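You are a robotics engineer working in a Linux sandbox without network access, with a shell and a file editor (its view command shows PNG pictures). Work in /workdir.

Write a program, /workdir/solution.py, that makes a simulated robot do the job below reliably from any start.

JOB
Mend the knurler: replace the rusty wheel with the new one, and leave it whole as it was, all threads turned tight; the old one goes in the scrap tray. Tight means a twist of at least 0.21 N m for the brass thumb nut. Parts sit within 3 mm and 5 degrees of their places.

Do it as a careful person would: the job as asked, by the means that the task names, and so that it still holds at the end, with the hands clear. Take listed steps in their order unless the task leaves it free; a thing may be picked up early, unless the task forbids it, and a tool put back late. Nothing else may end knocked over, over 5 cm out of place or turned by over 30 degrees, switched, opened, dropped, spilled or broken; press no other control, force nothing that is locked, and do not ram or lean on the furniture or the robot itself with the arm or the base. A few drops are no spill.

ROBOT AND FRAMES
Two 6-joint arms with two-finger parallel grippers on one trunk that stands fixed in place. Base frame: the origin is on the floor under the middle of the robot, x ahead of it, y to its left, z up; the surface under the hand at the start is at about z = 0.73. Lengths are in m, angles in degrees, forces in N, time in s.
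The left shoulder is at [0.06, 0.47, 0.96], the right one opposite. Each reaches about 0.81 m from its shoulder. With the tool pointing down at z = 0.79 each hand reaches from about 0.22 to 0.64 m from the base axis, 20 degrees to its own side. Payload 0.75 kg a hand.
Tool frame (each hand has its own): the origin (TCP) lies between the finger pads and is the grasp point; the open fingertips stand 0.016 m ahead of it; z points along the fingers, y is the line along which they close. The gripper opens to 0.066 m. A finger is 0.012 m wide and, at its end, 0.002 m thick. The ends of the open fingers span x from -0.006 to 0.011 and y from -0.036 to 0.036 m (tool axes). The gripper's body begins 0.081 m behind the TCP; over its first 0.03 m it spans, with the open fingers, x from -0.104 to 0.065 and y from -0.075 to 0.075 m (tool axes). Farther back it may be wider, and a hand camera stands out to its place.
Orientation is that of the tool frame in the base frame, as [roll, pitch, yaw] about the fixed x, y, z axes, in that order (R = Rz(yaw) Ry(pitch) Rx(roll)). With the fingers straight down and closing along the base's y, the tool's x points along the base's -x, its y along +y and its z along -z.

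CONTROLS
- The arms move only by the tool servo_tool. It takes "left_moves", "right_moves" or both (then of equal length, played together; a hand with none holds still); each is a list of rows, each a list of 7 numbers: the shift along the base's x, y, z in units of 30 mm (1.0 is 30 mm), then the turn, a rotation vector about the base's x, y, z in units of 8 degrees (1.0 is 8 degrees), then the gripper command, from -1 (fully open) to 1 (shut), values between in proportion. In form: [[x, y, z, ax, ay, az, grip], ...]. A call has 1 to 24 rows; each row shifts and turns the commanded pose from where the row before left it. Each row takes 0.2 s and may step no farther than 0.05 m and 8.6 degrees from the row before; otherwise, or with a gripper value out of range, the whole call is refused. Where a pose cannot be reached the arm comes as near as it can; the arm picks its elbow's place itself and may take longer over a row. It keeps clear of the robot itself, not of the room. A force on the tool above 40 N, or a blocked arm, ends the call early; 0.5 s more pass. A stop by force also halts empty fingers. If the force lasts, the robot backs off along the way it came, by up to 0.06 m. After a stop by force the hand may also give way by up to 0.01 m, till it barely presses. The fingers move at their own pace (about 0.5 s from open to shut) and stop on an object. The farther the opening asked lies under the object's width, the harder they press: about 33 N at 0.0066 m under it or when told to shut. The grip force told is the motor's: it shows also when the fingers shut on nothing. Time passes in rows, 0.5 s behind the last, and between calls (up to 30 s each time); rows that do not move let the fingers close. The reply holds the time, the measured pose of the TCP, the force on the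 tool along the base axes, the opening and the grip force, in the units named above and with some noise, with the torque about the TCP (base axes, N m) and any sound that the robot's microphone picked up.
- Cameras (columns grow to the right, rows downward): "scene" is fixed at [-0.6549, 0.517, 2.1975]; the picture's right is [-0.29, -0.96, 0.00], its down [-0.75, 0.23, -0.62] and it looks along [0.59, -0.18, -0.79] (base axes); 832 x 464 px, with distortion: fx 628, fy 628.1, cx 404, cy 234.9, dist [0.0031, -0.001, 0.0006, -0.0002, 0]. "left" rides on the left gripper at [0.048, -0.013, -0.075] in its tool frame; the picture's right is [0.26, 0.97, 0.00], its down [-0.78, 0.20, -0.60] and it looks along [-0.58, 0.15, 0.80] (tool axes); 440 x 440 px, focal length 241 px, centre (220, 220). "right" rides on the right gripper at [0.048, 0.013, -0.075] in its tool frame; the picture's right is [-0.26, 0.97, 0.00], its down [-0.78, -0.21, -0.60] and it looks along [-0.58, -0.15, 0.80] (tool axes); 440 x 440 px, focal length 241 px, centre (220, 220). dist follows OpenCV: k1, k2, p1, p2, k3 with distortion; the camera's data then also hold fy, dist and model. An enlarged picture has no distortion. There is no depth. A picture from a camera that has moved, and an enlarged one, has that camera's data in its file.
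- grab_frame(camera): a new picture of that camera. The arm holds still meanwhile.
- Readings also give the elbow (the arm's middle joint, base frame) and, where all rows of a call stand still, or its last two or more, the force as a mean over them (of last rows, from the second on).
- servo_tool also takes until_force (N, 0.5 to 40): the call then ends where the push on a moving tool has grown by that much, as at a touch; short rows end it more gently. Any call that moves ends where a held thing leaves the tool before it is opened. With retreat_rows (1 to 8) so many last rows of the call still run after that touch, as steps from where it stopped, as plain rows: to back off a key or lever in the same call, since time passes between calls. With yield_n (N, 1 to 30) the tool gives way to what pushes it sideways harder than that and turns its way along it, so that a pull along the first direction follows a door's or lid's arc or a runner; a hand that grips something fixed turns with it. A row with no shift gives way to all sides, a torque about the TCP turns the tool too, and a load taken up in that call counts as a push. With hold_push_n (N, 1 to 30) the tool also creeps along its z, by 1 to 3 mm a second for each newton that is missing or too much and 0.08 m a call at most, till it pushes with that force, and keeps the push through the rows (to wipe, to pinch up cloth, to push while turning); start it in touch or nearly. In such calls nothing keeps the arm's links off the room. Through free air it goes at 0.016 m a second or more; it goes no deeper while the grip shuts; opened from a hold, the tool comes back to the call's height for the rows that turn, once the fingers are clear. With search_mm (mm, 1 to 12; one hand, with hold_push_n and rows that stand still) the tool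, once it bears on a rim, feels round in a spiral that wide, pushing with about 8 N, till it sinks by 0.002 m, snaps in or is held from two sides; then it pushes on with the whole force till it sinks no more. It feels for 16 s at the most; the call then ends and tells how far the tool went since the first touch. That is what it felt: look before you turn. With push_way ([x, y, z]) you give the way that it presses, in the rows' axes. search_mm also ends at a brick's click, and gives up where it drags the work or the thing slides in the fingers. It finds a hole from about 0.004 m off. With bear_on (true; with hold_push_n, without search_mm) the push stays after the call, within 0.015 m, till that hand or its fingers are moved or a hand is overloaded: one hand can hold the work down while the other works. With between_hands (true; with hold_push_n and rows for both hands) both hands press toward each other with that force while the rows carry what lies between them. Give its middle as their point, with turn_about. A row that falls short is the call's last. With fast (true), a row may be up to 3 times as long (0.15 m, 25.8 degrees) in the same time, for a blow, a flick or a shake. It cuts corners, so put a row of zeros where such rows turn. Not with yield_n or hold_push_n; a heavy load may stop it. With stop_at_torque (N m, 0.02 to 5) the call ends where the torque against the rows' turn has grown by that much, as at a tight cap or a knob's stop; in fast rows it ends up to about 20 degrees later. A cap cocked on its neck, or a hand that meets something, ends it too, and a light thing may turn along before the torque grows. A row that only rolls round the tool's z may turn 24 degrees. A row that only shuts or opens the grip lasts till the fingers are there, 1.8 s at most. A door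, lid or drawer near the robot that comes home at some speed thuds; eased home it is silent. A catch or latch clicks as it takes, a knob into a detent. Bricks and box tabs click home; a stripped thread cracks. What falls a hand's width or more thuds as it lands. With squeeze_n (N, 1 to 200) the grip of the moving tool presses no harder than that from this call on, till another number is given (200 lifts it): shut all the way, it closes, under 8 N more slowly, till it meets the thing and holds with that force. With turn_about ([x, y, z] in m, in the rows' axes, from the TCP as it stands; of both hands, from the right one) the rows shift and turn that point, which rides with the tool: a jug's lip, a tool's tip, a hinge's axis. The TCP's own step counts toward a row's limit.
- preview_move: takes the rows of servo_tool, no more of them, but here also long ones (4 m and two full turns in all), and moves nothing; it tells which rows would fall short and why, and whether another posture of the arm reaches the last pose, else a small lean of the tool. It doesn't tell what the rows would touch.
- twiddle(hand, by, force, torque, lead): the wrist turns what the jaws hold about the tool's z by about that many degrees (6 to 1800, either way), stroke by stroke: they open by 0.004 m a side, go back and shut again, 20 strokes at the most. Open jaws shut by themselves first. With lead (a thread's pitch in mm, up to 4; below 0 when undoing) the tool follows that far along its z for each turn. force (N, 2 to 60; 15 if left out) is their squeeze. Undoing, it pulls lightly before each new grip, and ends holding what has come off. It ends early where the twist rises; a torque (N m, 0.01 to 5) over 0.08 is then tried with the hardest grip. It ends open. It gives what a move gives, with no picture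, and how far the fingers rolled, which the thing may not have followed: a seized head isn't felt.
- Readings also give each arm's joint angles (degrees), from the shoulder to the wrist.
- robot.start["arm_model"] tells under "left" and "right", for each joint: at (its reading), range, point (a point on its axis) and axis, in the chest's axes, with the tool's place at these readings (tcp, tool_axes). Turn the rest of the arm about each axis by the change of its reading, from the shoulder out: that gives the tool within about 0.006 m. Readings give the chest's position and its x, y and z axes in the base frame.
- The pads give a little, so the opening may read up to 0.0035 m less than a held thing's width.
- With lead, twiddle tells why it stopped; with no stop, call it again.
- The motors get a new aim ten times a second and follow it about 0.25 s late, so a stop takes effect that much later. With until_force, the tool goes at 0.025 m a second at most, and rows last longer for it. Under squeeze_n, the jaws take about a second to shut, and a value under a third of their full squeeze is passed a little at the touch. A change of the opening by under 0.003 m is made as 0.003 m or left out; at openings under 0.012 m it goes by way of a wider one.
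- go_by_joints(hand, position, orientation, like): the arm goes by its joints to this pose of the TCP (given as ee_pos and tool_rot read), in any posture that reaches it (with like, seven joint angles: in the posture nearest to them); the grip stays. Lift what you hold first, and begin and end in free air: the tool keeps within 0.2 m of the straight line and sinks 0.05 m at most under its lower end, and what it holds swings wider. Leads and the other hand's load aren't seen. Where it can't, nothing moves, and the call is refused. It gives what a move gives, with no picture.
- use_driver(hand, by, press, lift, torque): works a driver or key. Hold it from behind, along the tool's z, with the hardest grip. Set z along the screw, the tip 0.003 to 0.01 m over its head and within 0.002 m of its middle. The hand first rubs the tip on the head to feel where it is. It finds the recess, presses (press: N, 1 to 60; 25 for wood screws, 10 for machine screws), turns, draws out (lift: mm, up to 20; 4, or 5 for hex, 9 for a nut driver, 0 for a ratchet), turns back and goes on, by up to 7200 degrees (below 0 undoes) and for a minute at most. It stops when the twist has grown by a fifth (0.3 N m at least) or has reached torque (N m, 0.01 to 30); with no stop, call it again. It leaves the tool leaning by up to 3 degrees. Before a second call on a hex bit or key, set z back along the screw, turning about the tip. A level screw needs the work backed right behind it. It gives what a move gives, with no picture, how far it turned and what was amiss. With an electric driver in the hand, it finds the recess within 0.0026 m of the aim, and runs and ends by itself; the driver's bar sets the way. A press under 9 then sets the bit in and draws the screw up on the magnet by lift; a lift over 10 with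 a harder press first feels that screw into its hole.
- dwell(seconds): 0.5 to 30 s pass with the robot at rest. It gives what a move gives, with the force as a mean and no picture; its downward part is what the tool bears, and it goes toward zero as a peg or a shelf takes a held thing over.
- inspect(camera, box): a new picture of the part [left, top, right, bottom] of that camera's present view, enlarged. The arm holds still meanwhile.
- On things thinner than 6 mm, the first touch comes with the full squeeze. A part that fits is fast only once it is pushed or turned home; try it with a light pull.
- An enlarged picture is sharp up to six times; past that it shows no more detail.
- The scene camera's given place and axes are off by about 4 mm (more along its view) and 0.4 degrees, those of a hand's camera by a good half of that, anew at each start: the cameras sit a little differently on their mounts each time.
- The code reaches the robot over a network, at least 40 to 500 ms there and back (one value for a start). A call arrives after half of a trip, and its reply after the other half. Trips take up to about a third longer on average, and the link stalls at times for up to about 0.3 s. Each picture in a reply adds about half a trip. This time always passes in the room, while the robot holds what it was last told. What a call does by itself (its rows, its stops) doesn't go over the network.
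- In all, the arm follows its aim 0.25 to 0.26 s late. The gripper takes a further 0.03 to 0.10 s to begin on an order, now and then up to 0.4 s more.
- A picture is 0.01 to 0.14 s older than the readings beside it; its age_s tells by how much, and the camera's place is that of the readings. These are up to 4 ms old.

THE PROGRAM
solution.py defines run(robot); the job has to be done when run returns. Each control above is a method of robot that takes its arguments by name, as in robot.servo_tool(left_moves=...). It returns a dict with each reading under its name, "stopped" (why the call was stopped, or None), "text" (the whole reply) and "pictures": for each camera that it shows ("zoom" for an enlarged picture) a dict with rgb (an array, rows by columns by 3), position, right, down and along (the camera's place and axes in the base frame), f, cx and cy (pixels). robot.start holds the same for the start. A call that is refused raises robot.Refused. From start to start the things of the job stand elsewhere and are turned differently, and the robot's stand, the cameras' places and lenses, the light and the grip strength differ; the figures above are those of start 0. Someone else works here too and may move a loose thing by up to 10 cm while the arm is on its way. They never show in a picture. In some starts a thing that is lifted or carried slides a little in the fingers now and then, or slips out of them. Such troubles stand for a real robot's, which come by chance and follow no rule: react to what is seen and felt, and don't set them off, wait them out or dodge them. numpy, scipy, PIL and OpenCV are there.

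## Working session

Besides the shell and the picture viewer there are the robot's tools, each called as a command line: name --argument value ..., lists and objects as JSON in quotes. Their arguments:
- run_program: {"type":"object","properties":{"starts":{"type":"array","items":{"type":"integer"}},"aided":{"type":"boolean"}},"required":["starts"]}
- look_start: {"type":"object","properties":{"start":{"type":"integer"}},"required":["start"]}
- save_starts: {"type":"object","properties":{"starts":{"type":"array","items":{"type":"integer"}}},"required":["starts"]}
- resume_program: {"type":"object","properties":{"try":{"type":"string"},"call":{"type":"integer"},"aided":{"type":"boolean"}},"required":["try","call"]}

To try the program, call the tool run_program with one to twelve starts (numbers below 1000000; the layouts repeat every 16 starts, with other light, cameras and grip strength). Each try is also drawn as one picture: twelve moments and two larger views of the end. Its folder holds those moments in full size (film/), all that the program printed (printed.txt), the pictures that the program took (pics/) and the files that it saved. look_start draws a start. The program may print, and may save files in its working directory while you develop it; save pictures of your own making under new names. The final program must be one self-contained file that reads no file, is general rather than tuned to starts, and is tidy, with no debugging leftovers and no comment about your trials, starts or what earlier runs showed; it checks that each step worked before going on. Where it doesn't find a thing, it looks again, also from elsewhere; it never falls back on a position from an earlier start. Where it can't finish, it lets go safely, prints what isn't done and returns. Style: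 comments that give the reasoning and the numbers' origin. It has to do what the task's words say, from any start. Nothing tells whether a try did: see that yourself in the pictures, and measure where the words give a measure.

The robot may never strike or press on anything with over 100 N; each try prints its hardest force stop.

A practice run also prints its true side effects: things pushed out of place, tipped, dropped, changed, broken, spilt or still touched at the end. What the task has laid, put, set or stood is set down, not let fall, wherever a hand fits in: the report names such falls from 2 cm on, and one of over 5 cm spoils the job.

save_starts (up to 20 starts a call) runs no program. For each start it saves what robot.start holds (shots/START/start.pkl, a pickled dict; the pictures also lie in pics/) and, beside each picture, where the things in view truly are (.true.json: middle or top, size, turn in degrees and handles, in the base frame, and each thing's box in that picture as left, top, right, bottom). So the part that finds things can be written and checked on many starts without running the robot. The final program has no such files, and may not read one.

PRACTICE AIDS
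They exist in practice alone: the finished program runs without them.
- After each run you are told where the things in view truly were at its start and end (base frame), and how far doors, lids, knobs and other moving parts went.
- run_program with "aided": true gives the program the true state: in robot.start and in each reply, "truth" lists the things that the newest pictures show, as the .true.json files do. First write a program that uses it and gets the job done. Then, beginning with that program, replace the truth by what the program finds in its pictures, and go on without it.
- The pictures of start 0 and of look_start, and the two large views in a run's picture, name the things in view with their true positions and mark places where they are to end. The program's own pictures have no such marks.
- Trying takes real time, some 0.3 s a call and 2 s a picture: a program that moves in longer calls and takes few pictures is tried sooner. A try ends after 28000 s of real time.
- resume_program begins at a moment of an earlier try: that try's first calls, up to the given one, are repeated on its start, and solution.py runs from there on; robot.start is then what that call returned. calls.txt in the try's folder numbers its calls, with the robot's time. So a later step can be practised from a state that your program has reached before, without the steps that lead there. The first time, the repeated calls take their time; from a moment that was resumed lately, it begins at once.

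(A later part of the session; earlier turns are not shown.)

View /workdir/runs/065_start455/film.png

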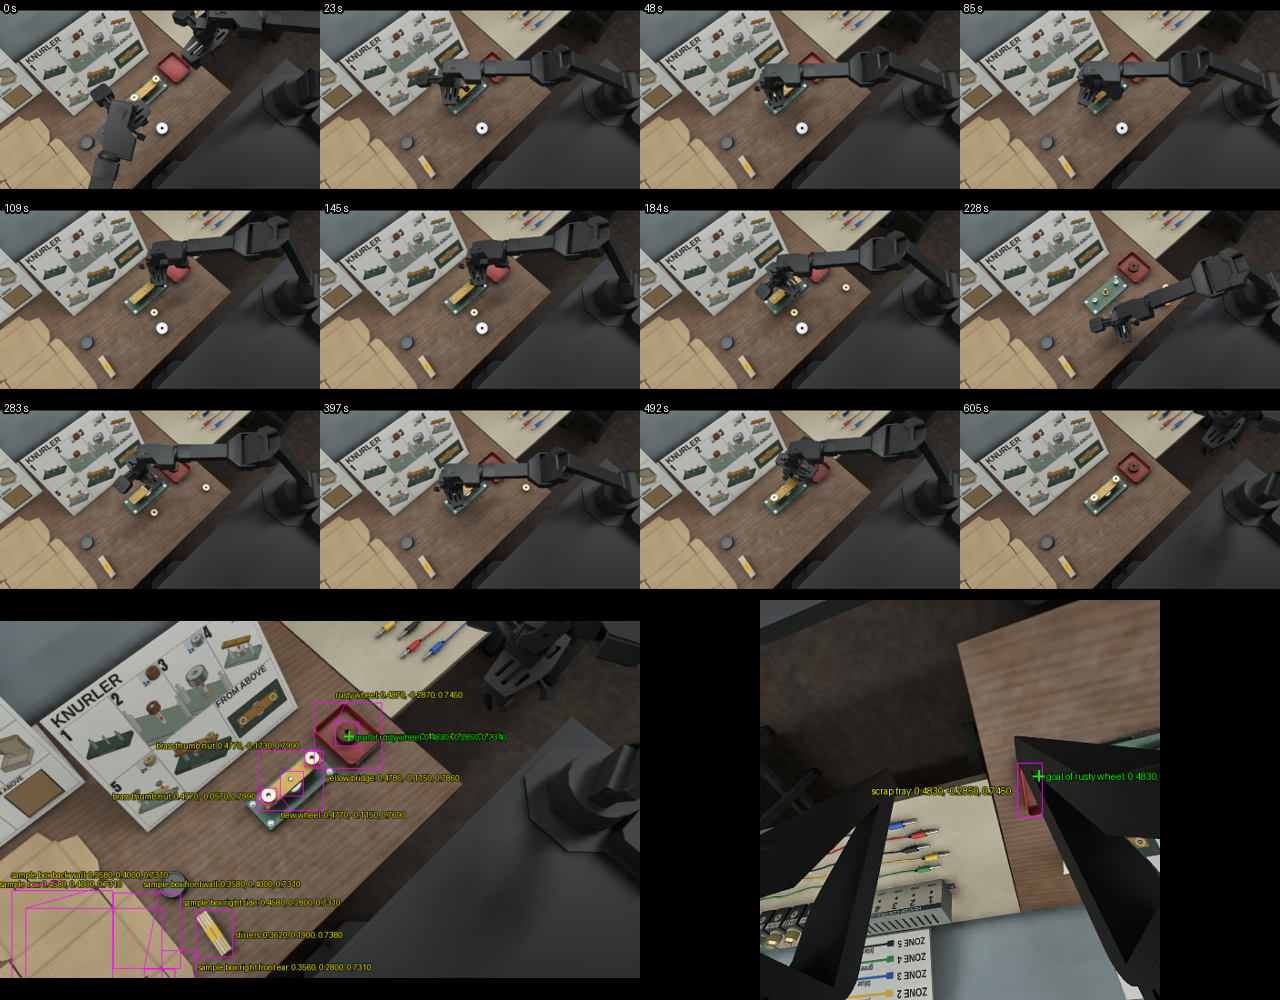

